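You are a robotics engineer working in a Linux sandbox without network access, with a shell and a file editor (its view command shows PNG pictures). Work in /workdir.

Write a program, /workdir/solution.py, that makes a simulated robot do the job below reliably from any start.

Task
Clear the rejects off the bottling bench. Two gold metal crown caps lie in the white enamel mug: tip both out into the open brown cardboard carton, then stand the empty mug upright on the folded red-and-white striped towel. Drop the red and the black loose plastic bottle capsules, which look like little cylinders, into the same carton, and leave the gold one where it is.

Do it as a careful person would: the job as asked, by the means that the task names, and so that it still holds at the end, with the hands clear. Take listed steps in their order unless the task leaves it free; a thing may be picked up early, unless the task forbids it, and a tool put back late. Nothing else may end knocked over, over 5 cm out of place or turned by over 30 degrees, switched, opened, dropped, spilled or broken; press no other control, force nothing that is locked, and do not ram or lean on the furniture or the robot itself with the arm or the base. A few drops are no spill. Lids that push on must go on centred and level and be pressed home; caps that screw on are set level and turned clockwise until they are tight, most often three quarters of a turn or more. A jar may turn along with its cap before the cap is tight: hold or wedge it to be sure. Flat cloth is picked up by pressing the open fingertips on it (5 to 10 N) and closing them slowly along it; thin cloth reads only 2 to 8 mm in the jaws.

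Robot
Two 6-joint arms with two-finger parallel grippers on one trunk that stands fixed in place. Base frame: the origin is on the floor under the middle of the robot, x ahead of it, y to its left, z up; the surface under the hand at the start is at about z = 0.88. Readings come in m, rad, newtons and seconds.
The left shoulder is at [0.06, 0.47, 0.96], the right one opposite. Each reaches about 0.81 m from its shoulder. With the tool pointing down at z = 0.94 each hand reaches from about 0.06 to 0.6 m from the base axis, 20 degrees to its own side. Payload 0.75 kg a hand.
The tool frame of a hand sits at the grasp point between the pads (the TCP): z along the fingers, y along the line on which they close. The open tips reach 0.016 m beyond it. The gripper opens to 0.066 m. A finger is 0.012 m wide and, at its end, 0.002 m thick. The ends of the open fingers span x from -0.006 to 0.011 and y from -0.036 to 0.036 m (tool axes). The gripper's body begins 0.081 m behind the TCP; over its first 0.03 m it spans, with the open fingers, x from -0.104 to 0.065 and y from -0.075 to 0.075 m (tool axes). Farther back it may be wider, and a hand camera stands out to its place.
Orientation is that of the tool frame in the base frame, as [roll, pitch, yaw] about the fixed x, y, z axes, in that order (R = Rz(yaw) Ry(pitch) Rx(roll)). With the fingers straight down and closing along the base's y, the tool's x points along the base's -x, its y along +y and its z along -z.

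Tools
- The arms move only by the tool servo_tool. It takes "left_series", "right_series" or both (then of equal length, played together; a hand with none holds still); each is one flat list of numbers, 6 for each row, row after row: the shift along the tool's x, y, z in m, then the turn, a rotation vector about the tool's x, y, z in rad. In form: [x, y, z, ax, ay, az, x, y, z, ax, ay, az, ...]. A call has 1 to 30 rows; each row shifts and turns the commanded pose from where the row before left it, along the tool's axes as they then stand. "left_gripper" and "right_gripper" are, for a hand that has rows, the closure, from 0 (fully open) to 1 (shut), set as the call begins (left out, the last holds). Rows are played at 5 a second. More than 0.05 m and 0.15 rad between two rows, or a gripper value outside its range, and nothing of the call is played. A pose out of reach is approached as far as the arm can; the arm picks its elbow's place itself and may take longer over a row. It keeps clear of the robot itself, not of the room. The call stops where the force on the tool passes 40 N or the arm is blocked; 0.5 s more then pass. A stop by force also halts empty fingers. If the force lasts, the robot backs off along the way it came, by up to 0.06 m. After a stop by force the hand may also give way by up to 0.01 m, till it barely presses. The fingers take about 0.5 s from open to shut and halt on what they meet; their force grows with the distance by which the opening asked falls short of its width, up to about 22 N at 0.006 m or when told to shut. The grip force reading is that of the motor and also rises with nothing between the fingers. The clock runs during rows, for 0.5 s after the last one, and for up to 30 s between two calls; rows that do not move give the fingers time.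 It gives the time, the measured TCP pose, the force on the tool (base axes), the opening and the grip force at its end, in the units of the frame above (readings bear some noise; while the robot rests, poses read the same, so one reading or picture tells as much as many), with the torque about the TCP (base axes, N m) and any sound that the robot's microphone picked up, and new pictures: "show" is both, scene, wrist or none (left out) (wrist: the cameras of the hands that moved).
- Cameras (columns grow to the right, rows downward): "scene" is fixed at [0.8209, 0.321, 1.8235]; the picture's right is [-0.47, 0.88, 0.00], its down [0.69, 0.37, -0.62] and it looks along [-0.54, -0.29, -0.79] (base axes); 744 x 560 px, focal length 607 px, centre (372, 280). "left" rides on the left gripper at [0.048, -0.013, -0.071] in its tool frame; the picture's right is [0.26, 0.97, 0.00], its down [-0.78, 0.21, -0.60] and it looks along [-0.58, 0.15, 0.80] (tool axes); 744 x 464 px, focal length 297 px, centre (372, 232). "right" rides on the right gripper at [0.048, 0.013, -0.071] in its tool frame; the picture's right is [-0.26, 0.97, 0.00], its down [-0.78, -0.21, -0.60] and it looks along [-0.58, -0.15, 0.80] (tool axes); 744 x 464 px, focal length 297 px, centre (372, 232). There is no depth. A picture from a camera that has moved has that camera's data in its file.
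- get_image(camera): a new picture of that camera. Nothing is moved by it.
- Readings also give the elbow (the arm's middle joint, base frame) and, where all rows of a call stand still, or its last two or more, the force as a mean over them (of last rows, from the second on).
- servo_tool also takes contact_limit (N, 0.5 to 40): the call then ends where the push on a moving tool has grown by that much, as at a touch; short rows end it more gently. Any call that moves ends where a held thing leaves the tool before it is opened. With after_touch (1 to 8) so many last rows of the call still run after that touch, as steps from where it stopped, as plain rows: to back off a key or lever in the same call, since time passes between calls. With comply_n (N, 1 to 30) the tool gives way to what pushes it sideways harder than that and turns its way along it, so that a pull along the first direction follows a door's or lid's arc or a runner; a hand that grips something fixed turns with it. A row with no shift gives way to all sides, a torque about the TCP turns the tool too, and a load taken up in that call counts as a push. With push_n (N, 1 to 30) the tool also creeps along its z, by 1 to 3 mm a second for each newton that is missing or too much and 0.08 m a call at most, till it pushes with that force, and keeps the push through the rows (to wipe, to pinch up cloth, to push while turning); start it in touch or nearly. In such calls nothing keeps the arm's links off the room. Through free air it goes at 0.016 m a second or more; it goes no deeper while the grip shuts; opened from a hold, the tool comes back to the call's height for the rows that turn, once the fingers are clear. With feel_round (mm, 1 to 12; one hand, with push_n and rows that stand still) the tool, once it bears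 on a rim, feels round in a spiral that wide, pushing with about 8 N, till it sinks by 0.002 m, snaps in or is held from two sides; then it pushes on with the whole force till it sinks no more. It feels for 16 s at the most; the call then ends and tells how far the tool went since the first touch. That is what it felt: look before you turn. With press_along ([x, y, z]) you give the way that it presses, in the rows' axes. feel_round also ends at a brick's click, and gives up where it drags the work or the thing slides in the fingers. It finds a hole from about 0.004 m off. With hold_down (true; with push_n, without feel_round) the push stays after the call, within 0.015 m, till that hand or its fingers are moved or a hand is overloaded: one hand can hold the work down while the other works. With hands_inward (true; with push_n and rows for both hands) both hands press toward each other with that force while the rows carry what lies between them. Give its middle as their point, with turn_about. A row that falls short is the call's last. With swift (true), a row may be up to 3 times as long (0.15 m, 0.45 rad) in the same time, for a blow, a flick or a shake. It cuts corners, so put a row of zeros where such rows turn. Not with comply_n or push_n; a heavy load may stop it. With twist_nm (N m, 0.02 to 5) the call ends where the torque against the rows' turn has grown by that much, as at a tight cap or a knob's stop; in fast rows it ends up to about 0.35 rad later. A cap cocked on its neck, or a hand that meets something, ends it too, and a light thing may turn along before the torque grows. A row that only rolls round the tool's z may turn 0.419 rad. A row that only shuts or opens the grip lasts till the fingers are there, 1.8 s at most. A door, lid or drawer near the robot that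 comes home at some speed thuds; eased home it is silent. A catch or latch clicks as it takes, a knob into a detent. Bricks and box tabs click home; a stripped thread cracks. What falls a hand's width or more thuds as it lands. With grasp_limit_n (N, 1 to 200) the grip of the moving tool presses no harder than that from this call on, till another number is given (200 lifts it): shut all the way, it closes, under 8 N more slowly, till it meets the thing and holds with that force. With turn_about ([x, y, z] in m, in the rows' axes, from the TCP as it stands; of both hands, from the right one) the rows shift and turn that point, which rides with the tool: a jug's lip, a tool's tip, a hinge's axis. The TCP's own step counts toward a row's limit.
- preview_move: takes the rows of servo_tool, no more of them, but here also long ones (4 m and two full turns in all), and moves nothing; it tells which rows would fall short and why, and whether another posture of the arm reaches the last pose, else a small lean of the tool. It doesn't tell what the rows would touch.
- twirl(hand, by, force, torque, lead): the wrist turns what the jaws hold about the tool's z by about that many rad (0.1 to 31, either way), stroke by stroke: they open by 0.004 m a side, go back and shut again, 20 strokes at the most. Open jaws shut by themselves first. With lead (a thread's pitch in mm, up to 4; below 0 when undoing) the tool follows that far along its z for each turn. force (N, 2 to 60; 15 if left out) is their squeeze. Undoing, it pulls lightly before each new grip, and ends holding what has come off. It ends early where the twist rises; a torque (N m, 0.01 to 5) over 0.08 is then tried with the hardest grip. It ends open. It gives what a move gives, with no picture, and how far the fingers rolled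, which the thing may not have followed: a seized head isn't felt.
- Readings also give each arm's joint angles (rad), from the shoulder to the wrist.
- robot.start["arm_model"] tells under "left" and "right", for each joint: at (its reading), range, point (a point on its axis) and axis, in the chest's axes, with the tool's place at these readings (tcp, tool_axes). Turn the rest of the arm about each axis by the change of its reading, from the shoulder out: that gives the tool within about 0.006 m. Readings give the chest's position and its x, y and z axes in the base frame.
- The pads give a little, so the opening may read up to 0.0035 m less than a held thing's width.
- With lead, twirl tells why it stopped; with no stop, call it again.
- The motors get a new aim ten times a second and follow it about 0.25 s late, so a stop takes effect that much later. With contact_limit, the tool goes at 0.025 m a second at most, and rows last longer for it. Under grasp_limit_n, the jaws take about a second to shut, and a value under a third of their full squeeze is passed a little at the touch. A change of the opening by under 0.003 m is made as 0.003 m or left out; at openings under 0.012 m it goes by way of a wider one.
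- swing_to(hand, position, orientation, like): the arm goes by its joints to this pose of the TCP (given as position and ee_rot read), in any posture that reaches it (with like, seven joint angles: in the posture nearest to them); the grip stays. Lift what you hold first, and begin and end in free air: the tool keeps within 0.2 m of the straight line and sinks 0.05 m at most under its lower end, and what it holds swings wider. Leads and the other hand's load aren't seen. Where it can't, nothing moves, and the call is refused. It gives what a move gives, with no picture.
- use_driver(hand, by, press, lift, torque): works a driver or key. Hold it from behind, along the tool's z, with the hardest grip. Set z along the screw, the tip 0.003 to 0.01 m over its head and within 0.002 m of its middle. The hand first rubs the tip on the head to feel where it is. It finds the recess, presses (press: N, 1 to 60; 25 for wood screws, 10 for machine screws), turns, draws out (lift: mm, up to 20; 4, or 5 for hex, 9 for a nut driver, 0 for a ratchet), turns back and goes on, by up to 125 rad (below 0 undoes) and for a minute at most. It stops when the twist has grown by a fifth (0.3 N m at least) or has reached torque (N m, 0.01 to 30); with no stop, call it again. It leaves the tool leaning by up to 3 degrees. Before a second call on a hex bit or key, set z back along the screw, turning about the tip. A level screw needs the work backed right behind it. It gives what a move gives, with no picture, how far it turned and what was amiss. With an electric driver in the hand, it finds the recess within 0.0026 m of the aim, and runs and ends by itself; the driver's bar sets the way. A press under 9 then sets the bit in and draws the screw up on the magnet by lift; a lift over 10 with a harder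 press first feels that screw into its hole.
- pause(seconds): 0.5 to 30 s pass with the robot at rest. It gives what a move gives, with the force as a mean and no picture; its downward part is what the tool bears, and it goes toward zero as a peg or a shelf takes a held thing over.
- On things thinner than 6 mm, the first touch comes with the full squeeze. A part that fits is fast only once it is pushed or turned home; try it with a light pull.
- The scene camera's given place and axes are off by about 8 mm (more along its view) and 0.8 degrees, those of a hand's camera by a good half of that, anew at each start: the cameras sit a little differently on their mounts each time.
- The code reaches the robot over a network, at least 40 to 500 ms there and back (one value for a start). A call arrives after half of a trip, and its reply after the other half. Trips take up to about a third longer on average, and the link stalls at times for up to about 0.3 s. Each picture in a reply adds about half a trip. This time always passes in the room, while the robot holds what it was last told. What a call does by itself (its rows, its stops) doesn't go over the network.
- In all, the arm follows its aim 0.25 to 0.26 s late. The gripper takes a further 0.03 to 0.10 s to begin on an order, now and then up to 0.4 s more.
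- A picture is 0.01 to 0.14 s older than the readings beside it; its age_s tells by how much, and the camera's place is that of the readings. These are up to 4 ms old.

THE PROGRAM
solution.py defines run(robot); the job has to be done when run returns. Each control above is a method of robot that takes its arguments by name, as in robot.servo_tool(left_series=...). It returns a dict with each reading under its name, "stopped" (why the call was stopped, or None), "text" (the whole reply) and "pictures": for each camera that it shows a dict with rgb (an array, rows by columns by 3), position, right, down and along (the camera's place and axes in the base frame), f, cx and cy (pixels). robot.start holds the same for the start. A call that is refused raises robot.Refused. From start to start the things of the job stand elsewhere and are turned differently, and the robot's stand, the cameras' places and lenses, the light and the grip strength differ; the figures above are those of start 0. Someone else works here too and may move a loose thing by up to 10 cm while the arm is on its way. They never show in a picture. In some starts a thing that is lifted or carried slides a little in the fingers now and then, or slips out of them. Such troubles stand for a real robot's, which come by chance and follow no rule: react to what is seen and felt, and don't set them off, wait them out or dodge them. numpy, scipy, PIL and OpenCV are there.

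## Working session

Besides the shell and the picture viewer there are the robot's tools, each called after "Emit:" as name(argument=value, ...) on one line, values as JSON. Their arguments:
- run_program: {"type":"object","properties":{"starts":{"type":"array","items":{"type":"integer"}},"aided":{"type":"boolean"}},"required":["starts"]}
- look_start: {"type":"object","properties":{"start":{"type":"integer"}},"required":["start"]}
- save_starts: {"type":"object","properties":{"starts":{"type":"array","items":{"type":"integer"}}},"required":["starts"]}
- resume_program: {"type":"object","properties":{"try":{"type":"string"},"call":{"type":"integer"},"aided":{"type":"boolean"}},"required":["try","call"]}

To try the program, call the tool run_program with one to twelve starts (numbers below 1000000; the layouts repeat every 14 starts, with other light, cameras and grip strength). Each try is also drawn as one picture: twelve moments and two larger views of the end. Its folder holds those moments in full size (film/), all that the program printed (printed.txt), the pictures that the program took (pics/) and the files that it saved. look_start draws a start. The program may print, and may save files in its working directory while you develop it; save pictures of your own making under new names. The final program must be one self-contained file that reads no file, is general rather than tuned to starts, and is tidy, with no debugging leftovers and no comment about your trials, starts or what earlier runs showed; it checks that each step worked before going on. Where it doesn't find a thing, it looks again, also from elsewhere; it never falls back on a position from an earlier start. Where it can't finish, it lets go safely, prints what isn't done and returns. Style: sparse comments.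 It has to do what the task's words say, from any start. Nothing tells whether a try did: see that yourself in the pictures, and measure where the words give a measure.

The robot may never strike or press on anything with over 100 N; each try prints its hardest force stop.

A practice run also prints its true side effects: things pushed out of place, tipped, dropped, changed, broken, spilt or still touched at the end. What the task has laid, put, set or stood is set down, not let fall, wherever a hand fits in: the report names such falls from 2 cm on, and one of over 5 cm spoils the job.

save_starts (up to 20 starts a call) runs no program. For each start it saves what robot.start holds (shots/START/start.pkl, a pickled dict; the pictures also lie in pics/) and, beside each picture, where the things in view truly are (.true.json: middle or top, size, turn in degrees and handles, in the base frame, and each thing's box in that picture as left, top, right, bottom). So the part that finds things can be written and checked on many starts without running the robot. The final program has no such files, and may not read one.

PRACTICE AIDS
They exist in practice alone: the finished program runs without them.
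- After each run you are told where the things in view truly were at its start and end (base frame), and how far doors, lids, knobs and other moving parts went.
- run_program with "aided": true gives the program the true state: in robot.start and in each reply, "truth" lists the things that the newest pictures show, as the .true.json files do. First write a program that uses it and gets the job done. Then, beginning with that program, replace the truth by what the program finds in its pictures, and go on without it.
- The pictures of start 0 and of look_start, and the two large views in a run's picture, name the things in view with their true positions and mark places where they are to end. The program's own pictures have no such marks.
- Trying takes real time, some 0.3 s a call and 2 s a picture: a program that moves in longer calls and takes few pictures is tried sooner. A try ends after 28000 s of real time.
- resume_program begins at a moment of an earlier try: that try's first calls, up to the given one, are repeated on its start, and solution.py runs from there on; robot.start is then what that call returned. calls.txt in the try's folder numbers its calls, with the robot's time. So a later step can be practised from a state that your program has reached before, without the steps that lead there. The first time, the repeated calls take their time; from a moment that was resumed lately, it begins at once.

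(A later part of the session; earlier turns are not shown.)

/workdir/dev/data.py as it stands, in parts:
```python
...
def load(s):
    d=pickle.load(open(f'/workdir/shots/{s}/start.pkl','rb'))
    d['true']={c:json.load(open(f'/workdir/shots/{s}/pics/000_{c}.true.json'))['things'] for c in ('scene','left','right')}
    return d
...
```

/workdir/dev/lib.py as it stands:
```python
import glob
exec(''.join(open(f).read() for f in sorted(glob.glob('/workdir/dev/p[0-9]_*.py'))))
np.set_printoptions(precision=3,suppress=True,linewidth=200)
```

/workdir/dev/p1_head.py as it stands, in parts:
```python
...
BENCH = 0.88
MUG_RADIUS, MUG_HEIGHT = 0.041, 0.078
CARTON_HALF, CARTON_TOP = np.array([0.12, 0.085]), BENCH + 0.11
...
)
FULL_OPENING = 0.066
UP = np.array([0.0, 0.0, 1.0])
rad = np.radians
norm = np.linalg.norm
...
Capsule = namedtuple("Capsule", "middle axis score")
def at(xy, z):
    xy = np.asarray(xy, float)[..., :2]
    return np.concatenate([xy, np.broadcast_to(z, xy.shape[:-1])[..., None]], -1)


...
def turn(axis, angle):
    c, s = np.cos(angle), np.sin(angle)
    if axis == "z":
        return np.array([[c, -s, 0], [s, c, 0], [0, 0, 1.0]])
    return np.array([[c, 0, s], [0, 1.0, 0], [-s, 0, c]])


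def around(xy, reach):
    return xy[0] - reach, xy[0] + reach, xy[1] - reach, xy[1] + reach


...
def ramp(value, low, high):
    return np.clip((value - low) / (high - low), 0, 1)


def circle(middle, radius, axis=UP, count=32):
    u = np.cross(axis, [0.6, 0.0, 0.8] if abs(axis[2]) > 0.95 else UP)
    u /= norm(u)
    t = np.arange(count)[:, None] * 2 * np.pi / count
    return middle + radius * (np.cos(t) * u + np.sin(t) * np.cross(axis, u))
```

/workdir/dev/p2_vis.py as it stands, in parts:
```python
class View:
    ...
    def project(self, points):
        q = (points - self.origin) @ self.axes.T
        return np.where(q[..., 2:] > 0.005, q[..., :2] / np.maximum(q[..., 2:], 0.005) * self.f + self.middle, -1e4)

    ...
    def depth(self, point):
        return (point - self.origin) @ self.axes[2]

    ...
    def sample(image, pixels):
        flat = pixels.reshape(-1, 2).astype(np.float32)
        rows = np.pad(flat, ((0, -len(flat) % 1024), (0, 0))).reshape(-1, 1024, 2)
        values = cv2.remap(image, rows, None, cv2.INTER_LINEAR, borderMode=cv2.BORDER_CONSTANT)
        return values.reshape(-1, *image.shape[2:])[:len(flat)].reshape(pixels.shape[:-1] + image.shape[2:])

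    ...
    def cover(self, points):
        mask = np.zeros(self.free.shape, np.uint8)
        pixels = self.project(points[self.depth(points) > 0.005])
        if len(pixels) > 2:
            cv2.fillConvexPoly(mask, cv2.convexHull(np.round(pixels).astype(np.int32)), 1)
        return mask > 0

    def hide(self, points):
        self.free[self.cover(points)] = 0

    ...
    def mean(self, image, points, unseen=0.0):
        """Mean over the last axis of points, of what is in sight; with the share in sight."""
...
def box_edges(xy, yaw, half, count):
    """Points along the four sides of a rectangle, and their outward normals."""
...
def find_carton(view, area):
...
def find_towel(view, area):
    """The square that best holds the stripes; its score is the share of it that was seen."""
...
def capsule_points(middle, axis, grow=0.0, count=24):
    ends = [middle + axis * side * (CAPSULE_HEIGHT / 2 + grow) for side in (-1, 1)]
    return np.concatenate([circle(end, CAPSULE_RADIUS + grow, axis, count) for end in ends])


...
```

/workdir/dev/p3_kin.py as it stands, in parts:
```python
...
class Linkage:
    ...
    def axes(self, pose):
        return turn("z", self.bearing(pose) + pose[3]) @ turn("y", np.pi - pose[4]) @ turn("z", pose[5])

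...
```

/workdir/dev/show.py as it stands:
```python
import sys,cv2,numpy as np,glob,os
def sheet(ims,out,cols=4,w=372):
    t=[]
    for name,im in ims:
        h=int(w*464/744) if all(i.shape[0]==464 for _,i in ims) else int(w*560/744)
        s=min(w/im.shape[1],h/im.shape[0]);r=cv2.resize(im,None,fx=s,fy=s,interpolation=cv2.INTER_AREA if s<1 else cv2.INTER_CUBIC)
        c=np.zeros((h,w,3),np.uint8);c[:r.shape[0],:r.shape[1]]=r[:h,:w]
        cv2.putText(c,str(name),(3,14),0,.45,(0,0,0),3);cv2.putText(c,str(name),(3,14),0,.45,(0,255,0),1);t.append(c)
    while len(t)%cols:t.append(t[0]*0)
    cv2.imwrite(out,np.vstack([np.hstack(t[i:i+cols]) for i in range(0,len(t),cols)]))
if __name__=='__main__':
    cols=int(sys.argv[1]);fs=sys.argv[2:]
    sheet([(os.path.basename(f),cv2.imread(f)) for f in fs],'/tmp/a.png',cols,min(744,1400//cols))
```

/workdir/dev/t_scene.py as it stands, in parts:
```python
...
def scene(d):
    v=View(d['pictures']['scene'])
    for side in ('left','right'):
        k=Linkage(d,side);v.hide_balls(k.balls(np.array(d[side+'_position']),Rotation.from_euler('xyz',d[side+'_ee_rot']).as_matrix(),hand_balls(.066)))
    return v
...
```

View /tmp/a.png

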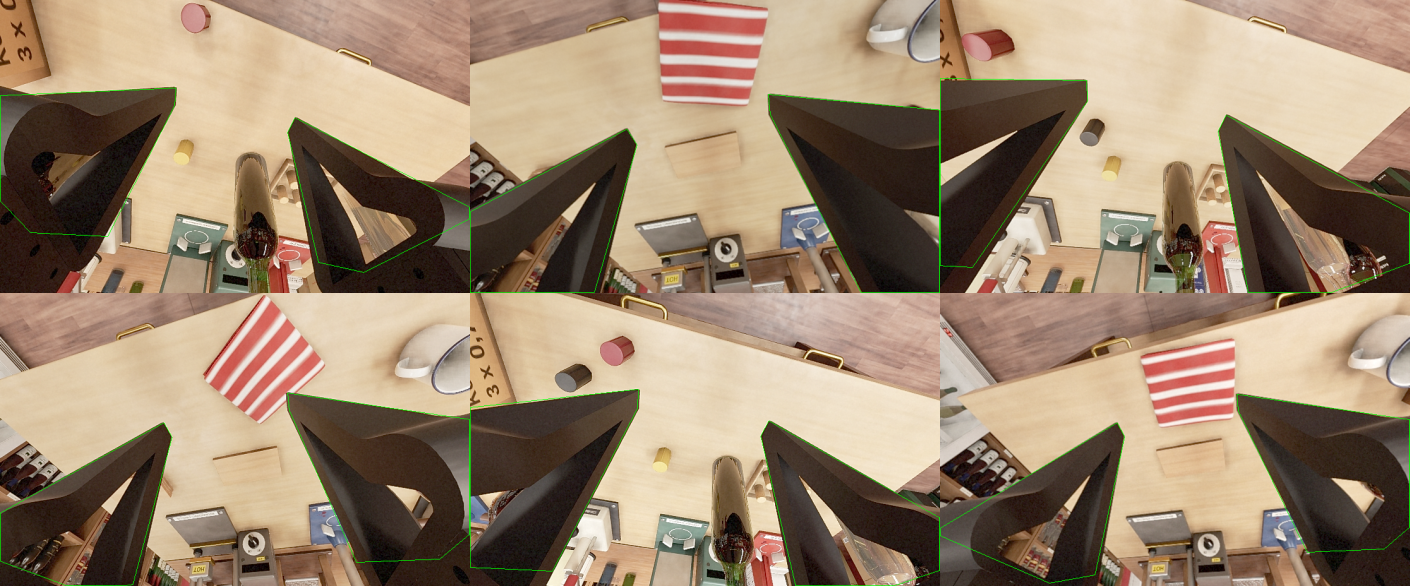

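```bash
cd /workdir; cat > dev/p2_wfit.py <<'E'
def fit_edges(view, shape, guess, spread, reaches, search):
    """Adjusts the parameters of a convex shape till its silhouette lies on what search finds
    along the normals. Returns them with the share of the visible silhouette that fits."""
    params, share = np.array(guess, float), 0.0
    for reach in reaches:
        corners = view.project(shape(params))
        if (corners == -1e4).any():
            return params, 0.0
        first = cv2.convexHull(np.float32(corners), returnPoints=False).ravel()
        second = np.roll(first, -1)
        sides = corners[second] - corners[first]
        ends = np.append(0, np.cumsum(norm(sides, axis=1)))
        position = np.interp((np.arange(120) + 0.5) * ends[-1] / 120, ends, np.arange(len(ends)))
        side, blend = position.astype(int), position[:, None] % 1

        def silhouette(values):
            points = shape(values)
            return view.project(points[first[side]] * (1 - blend) + points[second[side]] * blend)

        pixels = silhouette(params)
        normals = sides[side][:, ::-1] * [1, -1] / norm(sides[side], axis=1)[:, None]
        normals *= np.sign(((pixels - pixels.mean(0)) * normals).sum(1))[:, None]
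        steps = np.arange(-np.ceil(reach), np.ceil(reach) + 0.1, 0.5)
        probes = pixels[:, None] + normals[:, None] * steps[:, None]
        response = search(probes, normals[:, None]) * (view.sample(view.free, probes) > 0.99)
        best = (response * (1 - 0.4 * (steps / steps[-1]) ** 2)).argmax(1)
        visible = view.sample(view.free, pixels) > 0.99
        weight = ramp(response[np.arange(len(best)), best], 0.2, 1.0) * visible
        edges, start = probes[np.arange(len(best)), best], params

        def misses(values):
            return ((silhouette(values) - edges) * normals).sum(1)

        soft = max(reach / 4, 1.0)
        params = start + spread * least_squares(
            lambda x: np.append(weight * misses(start + x * spread) / soft, 0.5 * ((start - guess) / spread + x)),
            np.zeros(len(guess)), loss="cauchy").x
        share = float((weight * (np.abs(misses(params)) < max(reach / 2, 1.5))).sum() / max(visible.sum(), 60))
    return params, share


def rising_edge(view, image, width, height):
    return lambda probes, normals: (view.sample(image, probes + normals * width)
                                    - view.sample(image, probes - normals * width)) / height


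def true_scene_camera(view):
    """The scene camera's place and axes, corrected by the outline of the robot's own base plate."""
    corners = np.array(np.meshgrid(*PLATE)).reshape(3, -1).T - view.origin

    def moved(values):
        return view.origin + values[:3] + Rotation.from_rotvec(values[3:]).apply(corners)

    search = rising_edge(view, view.colour[..., 0].copy(), 1.5, 0.3)
    values, share = fit_edges(view, moved, np.zeros(6), np.repeat([0.007, rad(0.7)], 3), (26, 14, 7, 4), search)
    if share < 0.35:
        values = np.zeros(6)
    back = Rotation.from_rotvec(-values[3:])
    return view.origin - back.apply(values[:3]), back.apply(view.axes), share


def fit_rim(view, middle, axis=UP, tilting=False):
    """The mug's rim, measured closely: (middle, axis, share of the visible rim that fits)."""
    scale = view.f / view.depth(middle)
    width = 0.0035 * scale
    shade = cv2.GaussianBlur(view.colour[..., 0], (0, 0), max(0.0008 * scale, 0.5))
    ring = circle(0, MUG_RADIUS, axis, 64)

    def shape(values):
        return values[:3] + (Rotation.from_rotvec(values[3:]).apply(ring) if tilting else ring)

    def search(probes, normals):
        inner, on, outer = (view.sample(shade, probes + normals * width * k) for k in (-1, 0, 1))
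        return np.minimum(inner - on, 2 * (outer - on) + 0.2) / 0.5

    guess = np.append(middle, np.zeros(3 * tilting))
    spread = np.array([0.01] * 3 + [0.15] * 3 * tilting)
    values, share = fit_edges(view, shape, guess, spread, np.array([0.01, 0.006, 0.004, 0.003]) * scale, search)
    return values[:3], Rotation.from_rotvec(values[3:]).apply(axis) if tilting else axis, share


def fit_capsule(view, capsule):
    """The capsule, measured closely; its score is the share of the silhouette that fits."""
    scale, lying = view.f / view.depth(capsule.middle), capsule.axis[2] < 0.5
    points = capsule_points(0, capsule.axis)

    def shape(values):
        return values[:3] + points @ turn("z", values[3] * lying).T

    search = rising_edge(view, np.exp(view.light), max(0.0008 * scale, 1.2), 0.15)
    values, share = fit_edges(view, shape, np.append(capsule.middle, 0), np.array([0.01, 0.01, 0.01, 0.3]),
                              np.array([0.008, 0.005, 0.003, 0.002]) * scale, search)
    return Capsule(values[:3], turn("z", values[3] * lying) @ capsule.axis, share)


def finger_points(opening, side):
    return (FINGER + [0, opening / 2, 0]) * [1, side, 1]


def mount_error(view, position, axes, opening):
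    """How far a hand camera sits from its given place, from where it sees the fingertips."""
    dark = np.float32(ramp(view.colour[..., 0], -0.6, -1.3))
    fingers = [position + finger_points(opening, side) @ axes.T for side in (-1, 1)]
    tips, error = np.array([finger[0] for finger in fingers]), np.zeros(3)
    for reach in (50, 15, 6):
        seen, fits = [], []
        for finger, pixel in zip(fingers, view.project(tips - error)):
            u, v = np.round(pixel).astype(int)
            if not 30 + reach < min(u, v, dark.shape[1] - u, dark.shape[0] - v):
                return None
            model = np.float32(view.cover(finger - error)[v - 25:v + 26, u - 25:u + 26])
            window = dark[v - 25 - reach:v + 26 + reach, u - 25 - reach:u + 26 + reach]
            _, fit, _, corner = cv2.minMaxLoc(cv2.matchTemplate(window, model, cv2.TM_CCOEFF_NORMED))
            seen.append(pixel + corner - reach)
            fits.append(fit)
        result = least_squares(lambda e: (view.project(tips - e) - seen).ravel(), error, x_scale=0.001)
        error = result.x
    good = min(fits) > 0.8 and np.abs(result.fun).max() < 3 and norm(error) < 0.025
    return axes.T @ error if good else None


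E
python3 - <<'E'
s=open('/workdir/dev/p1_head.py').read()
s=s.replace('FULL_OPENING = 0.066\n','''# The robot's base plate (x, y and z limits) and the corners of a shut finger (tool frame).
PLATE = ((-0.2, 0.2), (-0.6, 0.6), (0.85, 0.89))
FINGER = np.array([[8, 0.5, 16], [-2, 0.5, 16], [4, 2, 16], [25, 2, -50], [-16.5, 3, -50], [22, 30, -50],
                   [-20, 25, -50], [25, 2, -85], [-25, 2, -85], [22, 45, -85], [-25, 45, -85]]) / 1000
FULL_OPENING = 0.066
''')
open('/workdir/dev/p1_head.py','w').write(s)
E
cat > dev/t_plate.py <<'E'
import sys,time;sys.path.insert(0,'/workdir/dev')
from t_scene import *
import lib
# true cameras from the truth boxes
def shape(t):
    c=np.array(t['centre']);sz=np.array(t['size']);n=t['name']
    if n=='shrink capsule': return capsule_points(c,UP,0.0003)
    if n in('empty waste carton','wooden box lid'):
        return c+(np.array(np.meshgrid([-.5,.5],[-.5,.5],[-.5,.5])).reshape(3,-1).T*sz)@turn('z',rad(t['yaw'])).T
def truecam(d):
    v=scene(d);o,A=v.origin.copy(),v.axes.copy()
    T=[(shape(t),np.array(t['box'])) for t in d['true']['scene'] if 'box' in t and shape(t) is not None and min(t['box'])>0 and t['box'][2]<744 and t['box'][3]<560]
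    def f(x):
        v.origin=o+x[:3]*.007;v.axes=Rotation.from_rotvec(x[3:]*rad(.7)).apply(A)
        r=[np.r_[v.project(P).min(0),v.project(P).max(0)]+.5-b for P,b in T]
        return np.r_[np.concatenate(r)/.7,x]
    r=least_squares(f,np.zeros(6),loss='soft_l1');f(r.x);return v,r
if __name__=='__main__':
    tiles=[]
    for s in (0,3,6,8,9,32):
        d=load(s);v,r=truecam(d);print(r.x,np.abs(r.fun[:-6]).mean())
        im=d['pictures']['scene']['rgb'][...,::-1].copy();im=(255*(im/255.)**.6).astype(np.uint8)
        P=np.array(np.meshgrid(*PLATE)).reshape(3,-1).T
        cv2.drawContours(im,cv2.findContours(v.cover(P).astype(np.uint8),0,2)[0],-1,(0,255,0),1);tiles.append((s,im))
    from show import sheet;sheet(tiles,'/tmp/a.png',3,470)
E
python3 dev/t_plate.py
```

```text
[ 1.204  0.486  1.25  -0.042 -0.889  0.752] 0.6568284950660772
[-0.005  0.315  1.862  0.076 -0.188  0.707] 0.4207760557553389
[ 0.126 -0.131 -0.088 -0.116 -0.469  0.04 ] 0.7297624838602884
[-0.427 -0.656  0.571 -0.518  0.405 -0.741] 0.5999788142537936
[ 0.799 -1.643  1.823  0.576  0.131  0.174] 1.6616679430518084
[ 0.255 -0.126 -0.611 -0.936  0.32   0.007] 0.5983310447746352
```

View /tmp/a.png

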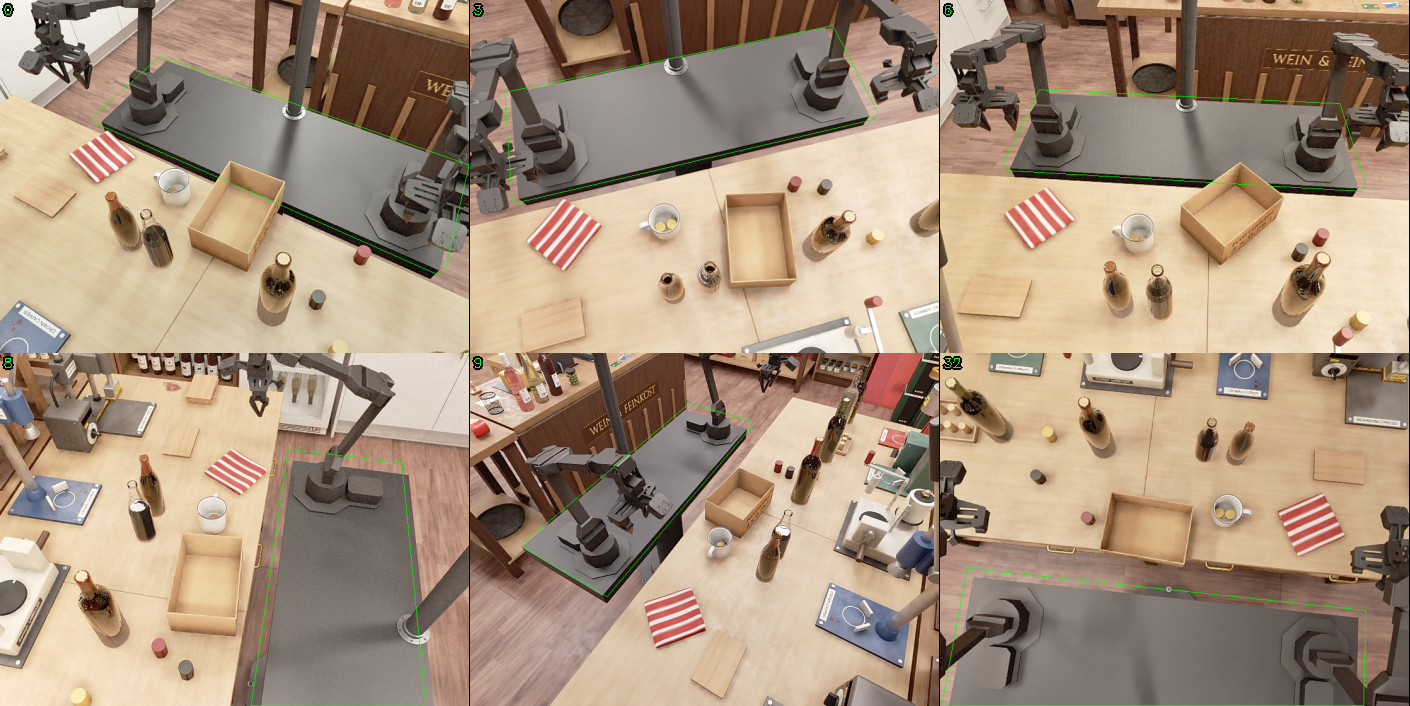

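```bash
cd /workdir; cat > dev/t_plate2.py <<'E'
from t_plate import *
V=[]
for s in STARTS[:50]:
    d=load(s);v,r=truecam(d)
    if len(r.fun)>=6+12 and np.abs(r.fun[:-6]).mean()<.8:
        v.im=cv2.GaussianBlur(v.colour[...,0],(0,0),1.2);v.colour=v.light=v.red=v.blue=None;V.append(v)
print(len(V))
def sc(a,w):
    P=np.array(np.meshgrid([a[0],a[1]],[-a[2],a[2]],[a[3],a[4]])).reshape(3,-1).T;t=0
    for v in V:
        h=cv2.convexHull(np.float32(v.project(P)))[:,0];c=h.mean(0)
        for p,q in zip(h,np.roll(h,-1,0)):
            n=int(norm(q-p)/8)+1;X=p+(q-p)*((np.arange(n)+.5)/n)[:,None];nn=np.array([q[1]-p[1],p[0]-q[0]])/norm(q-p);nn*=np.sign((p-c)@nn)
            t+=(np.clip(v.sample(v.im,X+nn*w)-v.sample(v.im,X-nn*w),0,1)*v.sample(v.free,X)).sum()
    return t/len(V)
a=np.array([-.2,.185,.585,.82,.86])
for st,w in ((.012,6),(.006,4),(.003,2),(.001,1.5)):
    best=sc(a,w)
    for it in range(8):
        ch=0
        for dlt in list(np.eye(5))+[np.array([0,0,0,1,1]),np.array([-.5,-.5,-.5,1,1]),np.array([-.5,0,-.5,0,1]),np.array([0,.5,0,1,0])]:
            for sg in(-1,1):
                b=a+sg*st*dlt;c=sc(b,w)
                if c>best:a,best,ch=b,c,1
        if not ch:break
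    print(a.round(4).tolist(),best)
E
cd dev; python3 t_plate2.py
```

```text
35
[-0.242, 0.185, 0.603, 0.784, 0.836] 70.02517
[-0.242, 0.182, 0.603, 0.784, 0.836] 68.87612
[-0.242, 0.179, 0.603, 0.781, 0.836] 62.108337
[-0.243, 0.177, 0.604, 0.779, 0.835] 58.06078
```

```bash
cd /workdir; sed -i 's/^PLATE = .*/PLATE = ((-0.242, 0.178), (-0.603, 0.603), (0.781, 0.834))/' dev/p1_head.py; cat > dev/t_plate3.py <<'E'
from t_plate import *
np.set_printoptions(precision=0)
E0=[];E1=[]
for s in STARTS:
    d=load(s);v=scene(d);C=get(s,'empty waste carton')[0];T=get(s,'folded tea towel')[0]
    c=find_carton(v,around(C['centre'],.05));e0=c.xy-C['centre'][:2]
    v.hide(np.concatenate([at(box_edges(c.xy,c.yaw,CARTON_HALF+.008,4)[0],z) for z in (BENCH,CARTON_TOP)]))
    o,A,sh=true_scene_camera(v);v=scene(d);v.origin,v.axes=o,A
    c=find_carton(v,around(C['centre'],.05));e1=c.xy-C['centre'][:2];t=find_towel(v,around(T['centre'],.05));e2=t.xy-T['centre'][:2]
    E0.append(norm(e0));E1.append([norm(e1),norm(e2),sh,c.score])
    if norm(e1)>.008 or norm(e2)>.014 or sh<.5: print(s,e0*1000,e1*1000,e2*1000,round(sh,2))
print(np.percentile(E0,[50,90,100])*1000,np.percentile(E1,[0,50,90,100],axis=0).T*1000)
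E
cd dev; python3 t_plate3.py
```

```text
6 [-9.  4.] [9. 1.] [15.  5.] 0.68
7 [ 6. 33.] [-6.  7.] [-1.  8.] 0.72
8 [12. 15.] [0. 9.] [ 2. 16.] 0.87
10 [-1. 12.] [-9. -1.] [-3. -3.] 0.62
12 [-4.  6.] [19.  8.] [ 16. -15.] 0.54
13 [-9. -4.] [30. 21.] [23.  3.] 0.59
15 [-23.  23.] [1. 4.] [ 3. 14.] 0.83
20 [-30.  31.] [33. 15.] [-7.  1.] 0.59
21 [-12.  -4.] [-47.  30.] [0. 0.] 0.81
22 [-1. -2.] [-9.  6.] [-0.  2.] 0.59
23 [-3. -2.] [39. 15.] [41. -7.] 0.6
24 [-11. -19.] [-43.  38.] [-49.  50.] 0.46
25 [ 8. -3.] [-14.   8.] [-9. -3.] 0.7
26 [-19.   5.] [ -9. -15.] [-13. -10.] 0.56
27 [ 9. 24.] [-1.  6.] [10. 10.] 0.7
30 [ 10. -10.] [-34. -19.] [-23. -17.] 0.59
31 [-7.  0.] [-11.  23.] [ 1. 15.] 0.73
34 [-2. 35.] [-7. -5.] [ -5. -11.] 0.69
35 [13.  8.] [32. -4.] [19. -3.] 0.5
40 [11. 17.] [-10.   3.] [-3.  4.] 0.61
41 [8. 9.] [-8.  2.] [1. 3.] 0.61
44 [-18.  20.] [-2. 41.] [-1. -8.] 0.6
45 [-10.   5.] [-16.  -1.] [-8. -9.] 0.7
46 [11. -1.] [-12.   3.] [-8. -0.] 0.58
49 [ 23. -13.] [-30.   1.] [-21.  -6.] 0.57
51 [-21. -20.] [-25. -13.] [-25. -12.] 0.67
52 [ 2. 12.] [-20.   8.] [-25. -12.] 0.63
54 [21. -6.] [-10.   1.] [-7. -1.] 0.63
57 [21. -9.] [4. 1.] [13.  6.] 0.65
64 [-23.  -6.] [ 2. 38.] [5. 2.] 0.57
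67 [4. 0.] [21. 22.] [18. -2.] 0.57
69 [2. 2.] [-6.  5.] [1. 2.] 0.61
70 [-13.  32.] [-9.  2.] [-13.  32.] 0.54
75 [-6. 10.] [ 4. 29.] [ 6. -0.] 0.59
76 [ 33. -18.] [-39. -25.] [-32. -24.] 0.62
79 [-1. 18.] [-22.  45.] [0. 0.] 0.58
[15. 29. 43.] [[  1.   6.  37.  57.]
 [  0.   6.  22.  70.]
 [458. 644. 818. 930.]
 [304. 753. 825. 864.]]
```

```bash
cd /workdir; cat > dev/t_plate4.py <<'E'
from t_plate import *
tiles=[]
for s in map(int,sys.argv[1:]):
    d=load(s);v=scene(d);C=get(s,'empty waste carton')[0]
    c=find_carton(v,around(C['centre'],.05))
    v.hide(np.concatenate([at(box_edges(c.xy,c.yaw,CARTON_HALF+.008,4)[0],z) for z in (BENCH,CARTON_TOP)]))
    v.origin,v.axes,sh=true_scene_camera(v)
    im=d['pictures']['scene']['rgb'][...,::-1].copy();im=(255*(im/255.)**.6).astype(np.uint8)
    P=np.array(np.meshgrid(*PLATE)).reshape(3,-1).T
    cv2.drawContours(im,cv2.findContours(v.cover(P).astype(np.uint8),0,2)[0],-1,(0,255,0),1);tiles.append((s,im))
    f=np.dstack([ramp(v.light,-3,0),ramp(v.blue,-.3,.4),ramp(v.red,-.3,.4)]);tiles.append((s,(f*255*(.5+.5*v.free[...,None])).astype(np.uint8)))
from show import sheet;sheet(tiles,'/tmp/a.png',4,360)
E
cd dev; python3 t_plate4.py 13 21 23 24 30 76
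```

```text
(no output)
```

View /tmp/a.png

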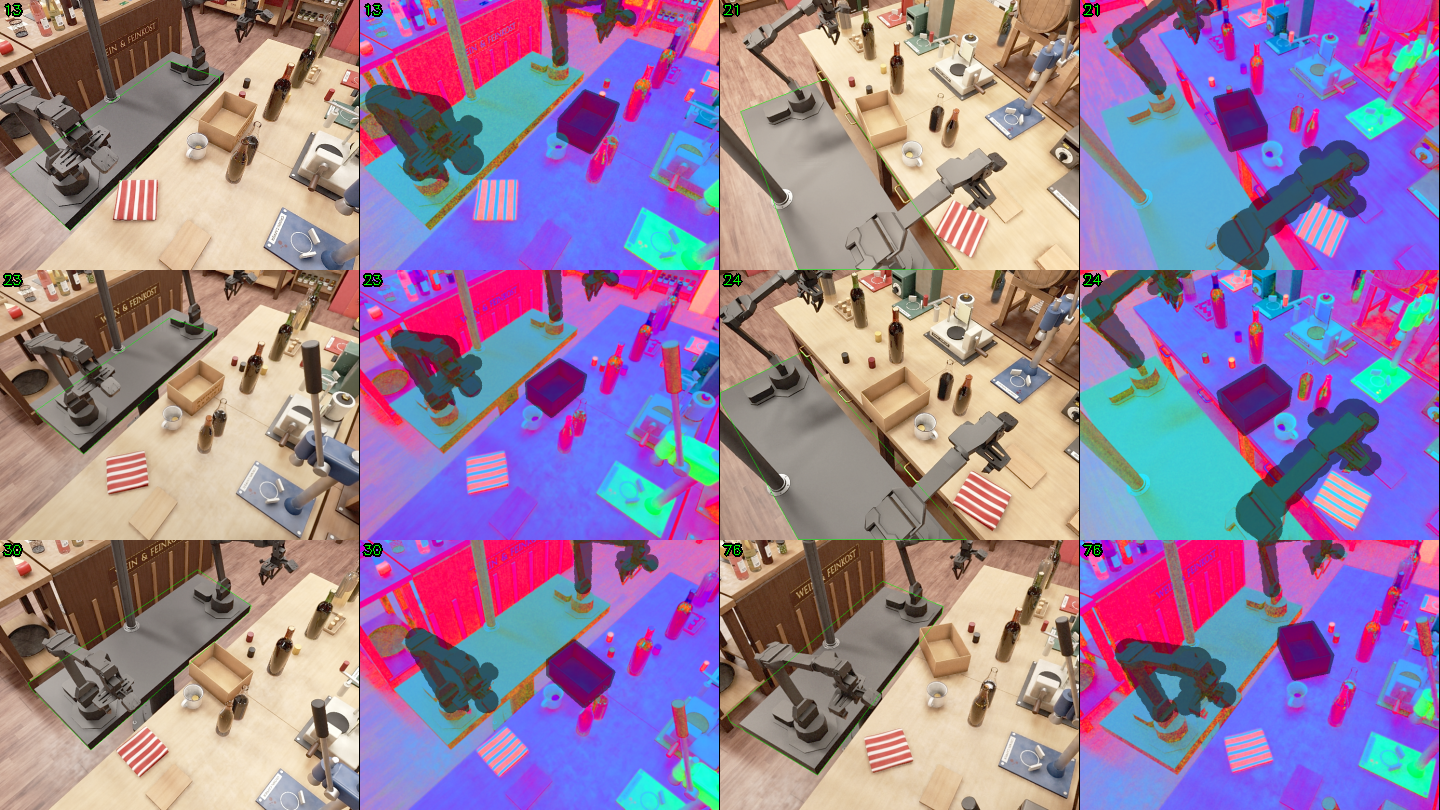

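```bash
cd /workdir; python3 - <<'E'
s=open('/workdir/dev/p2_wfit.py').read()
s=s.replace('''    search = rising_edge(view, view.colour[..., 0].copy(), 1.5, 0.3)
''','''    plate = ramp(ndimage.gaussian_filter(view.blue - view.red, 1), 0.08, 0.24) * ramp(view.light, -2.4, -1.8)
    search = rising_edge(view, np.float32(1 - plate), 2.5, 0.7)
''')
open('/workdir/dev/p2_wfit.py','w').write(s)
s=open('/workdir/dev/t_plate2.py').read()
s=s.replace("v.im=cv2.GaussianBlur(v.colour[...,0],(0,0),1.2)","v.im=np.float32(1-ramp(ndimage.gaussian_filter(v.blue - v.red, 1), 0.08, 0.24) * ramp(v.light, -2.4, -1.8))")
s=s.replace("[a[3],a[4]]","[a[4]]").replace("a=np.array([-.2,.185,.585,.82,.86])","a=np.array([-.242,.178,.603,.82,.834])").replace("((.012,6),(.006,4),(.003,2),(.001,1.5))","((.004,4),(.002,2.5),(.001,2.5))")
open('/workdir/dev/t_plate2.py','w').write(s)
E
sed -i 's/^PLATE = .*/PLATE = ((-0.242, 0.178), (-0.603, 0.603), (0.834,))/' dev/p1_head.py;cd dev; python3 t_plate2.py & python3 t_plate3.py > /tmp/o1; wait; cat /tmp/o1
```

```text
35
[-0.242, 0.178, 0.603, 0.82, 0.834] 99.36038
[-0.24, 0.176, 0.601, 0.82, 0.834] 94.91904
[-0.24, 0.176, 0.601, 0.82, 0.834] 94.91904
1 [22.  9.] [22.  9.] [16. 10.] 0.03
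7 [ 6. 33.] [3. 8.] [8. 8.] 0.99
8 [12. 15.] [ 7. 31.] [10. 16.] 0.92
11 [-3. -3.] [-3. -3.] [ 3. -6.] 0.16
12 [-4.  6.] [10. -1.] [15. -4.] 0.97
15 [-23.  23.] [0. 4.] [ 2. 15.] 0.92
19 [ 19. -21.] [8. 1.] [ 7. -5.] 0.93
21 [-12.  -4.] [  8. -16.] [  3. -31.] 0.88
25 [ 8. -3.] [7. 6.] [10. -3.] 0.93
33 [ -2. -37.] [7. 2.] [  6. -10.] 0.49
34 [-2. 35.] [ 6. -0.] [  6. -11.] 0.47
46 [11. -1.] [8. 2.] [13. -2.] 0.98
47 [ 5. 19.] [ 5. 19.] [3. 9.] 0.34
52 [ 2. 12.] [ 4. -1.] [ 7. -8.] 0.49
54 [21. -6.] [ 5. -2.] [ 9. -7.] 0.47
57 [21. -9.] [5. 1.] [14.  1.] 0.69
67 [4. 0.] [4. 0.] [10. -8.] 0.17
[15. 29. 43.] [[  0.   5.   8.  31.]
 [  2.  10.  13.  31.]
 [ 30. 956. 980. 989.]
 [613. 783. 835. 863.]]
```

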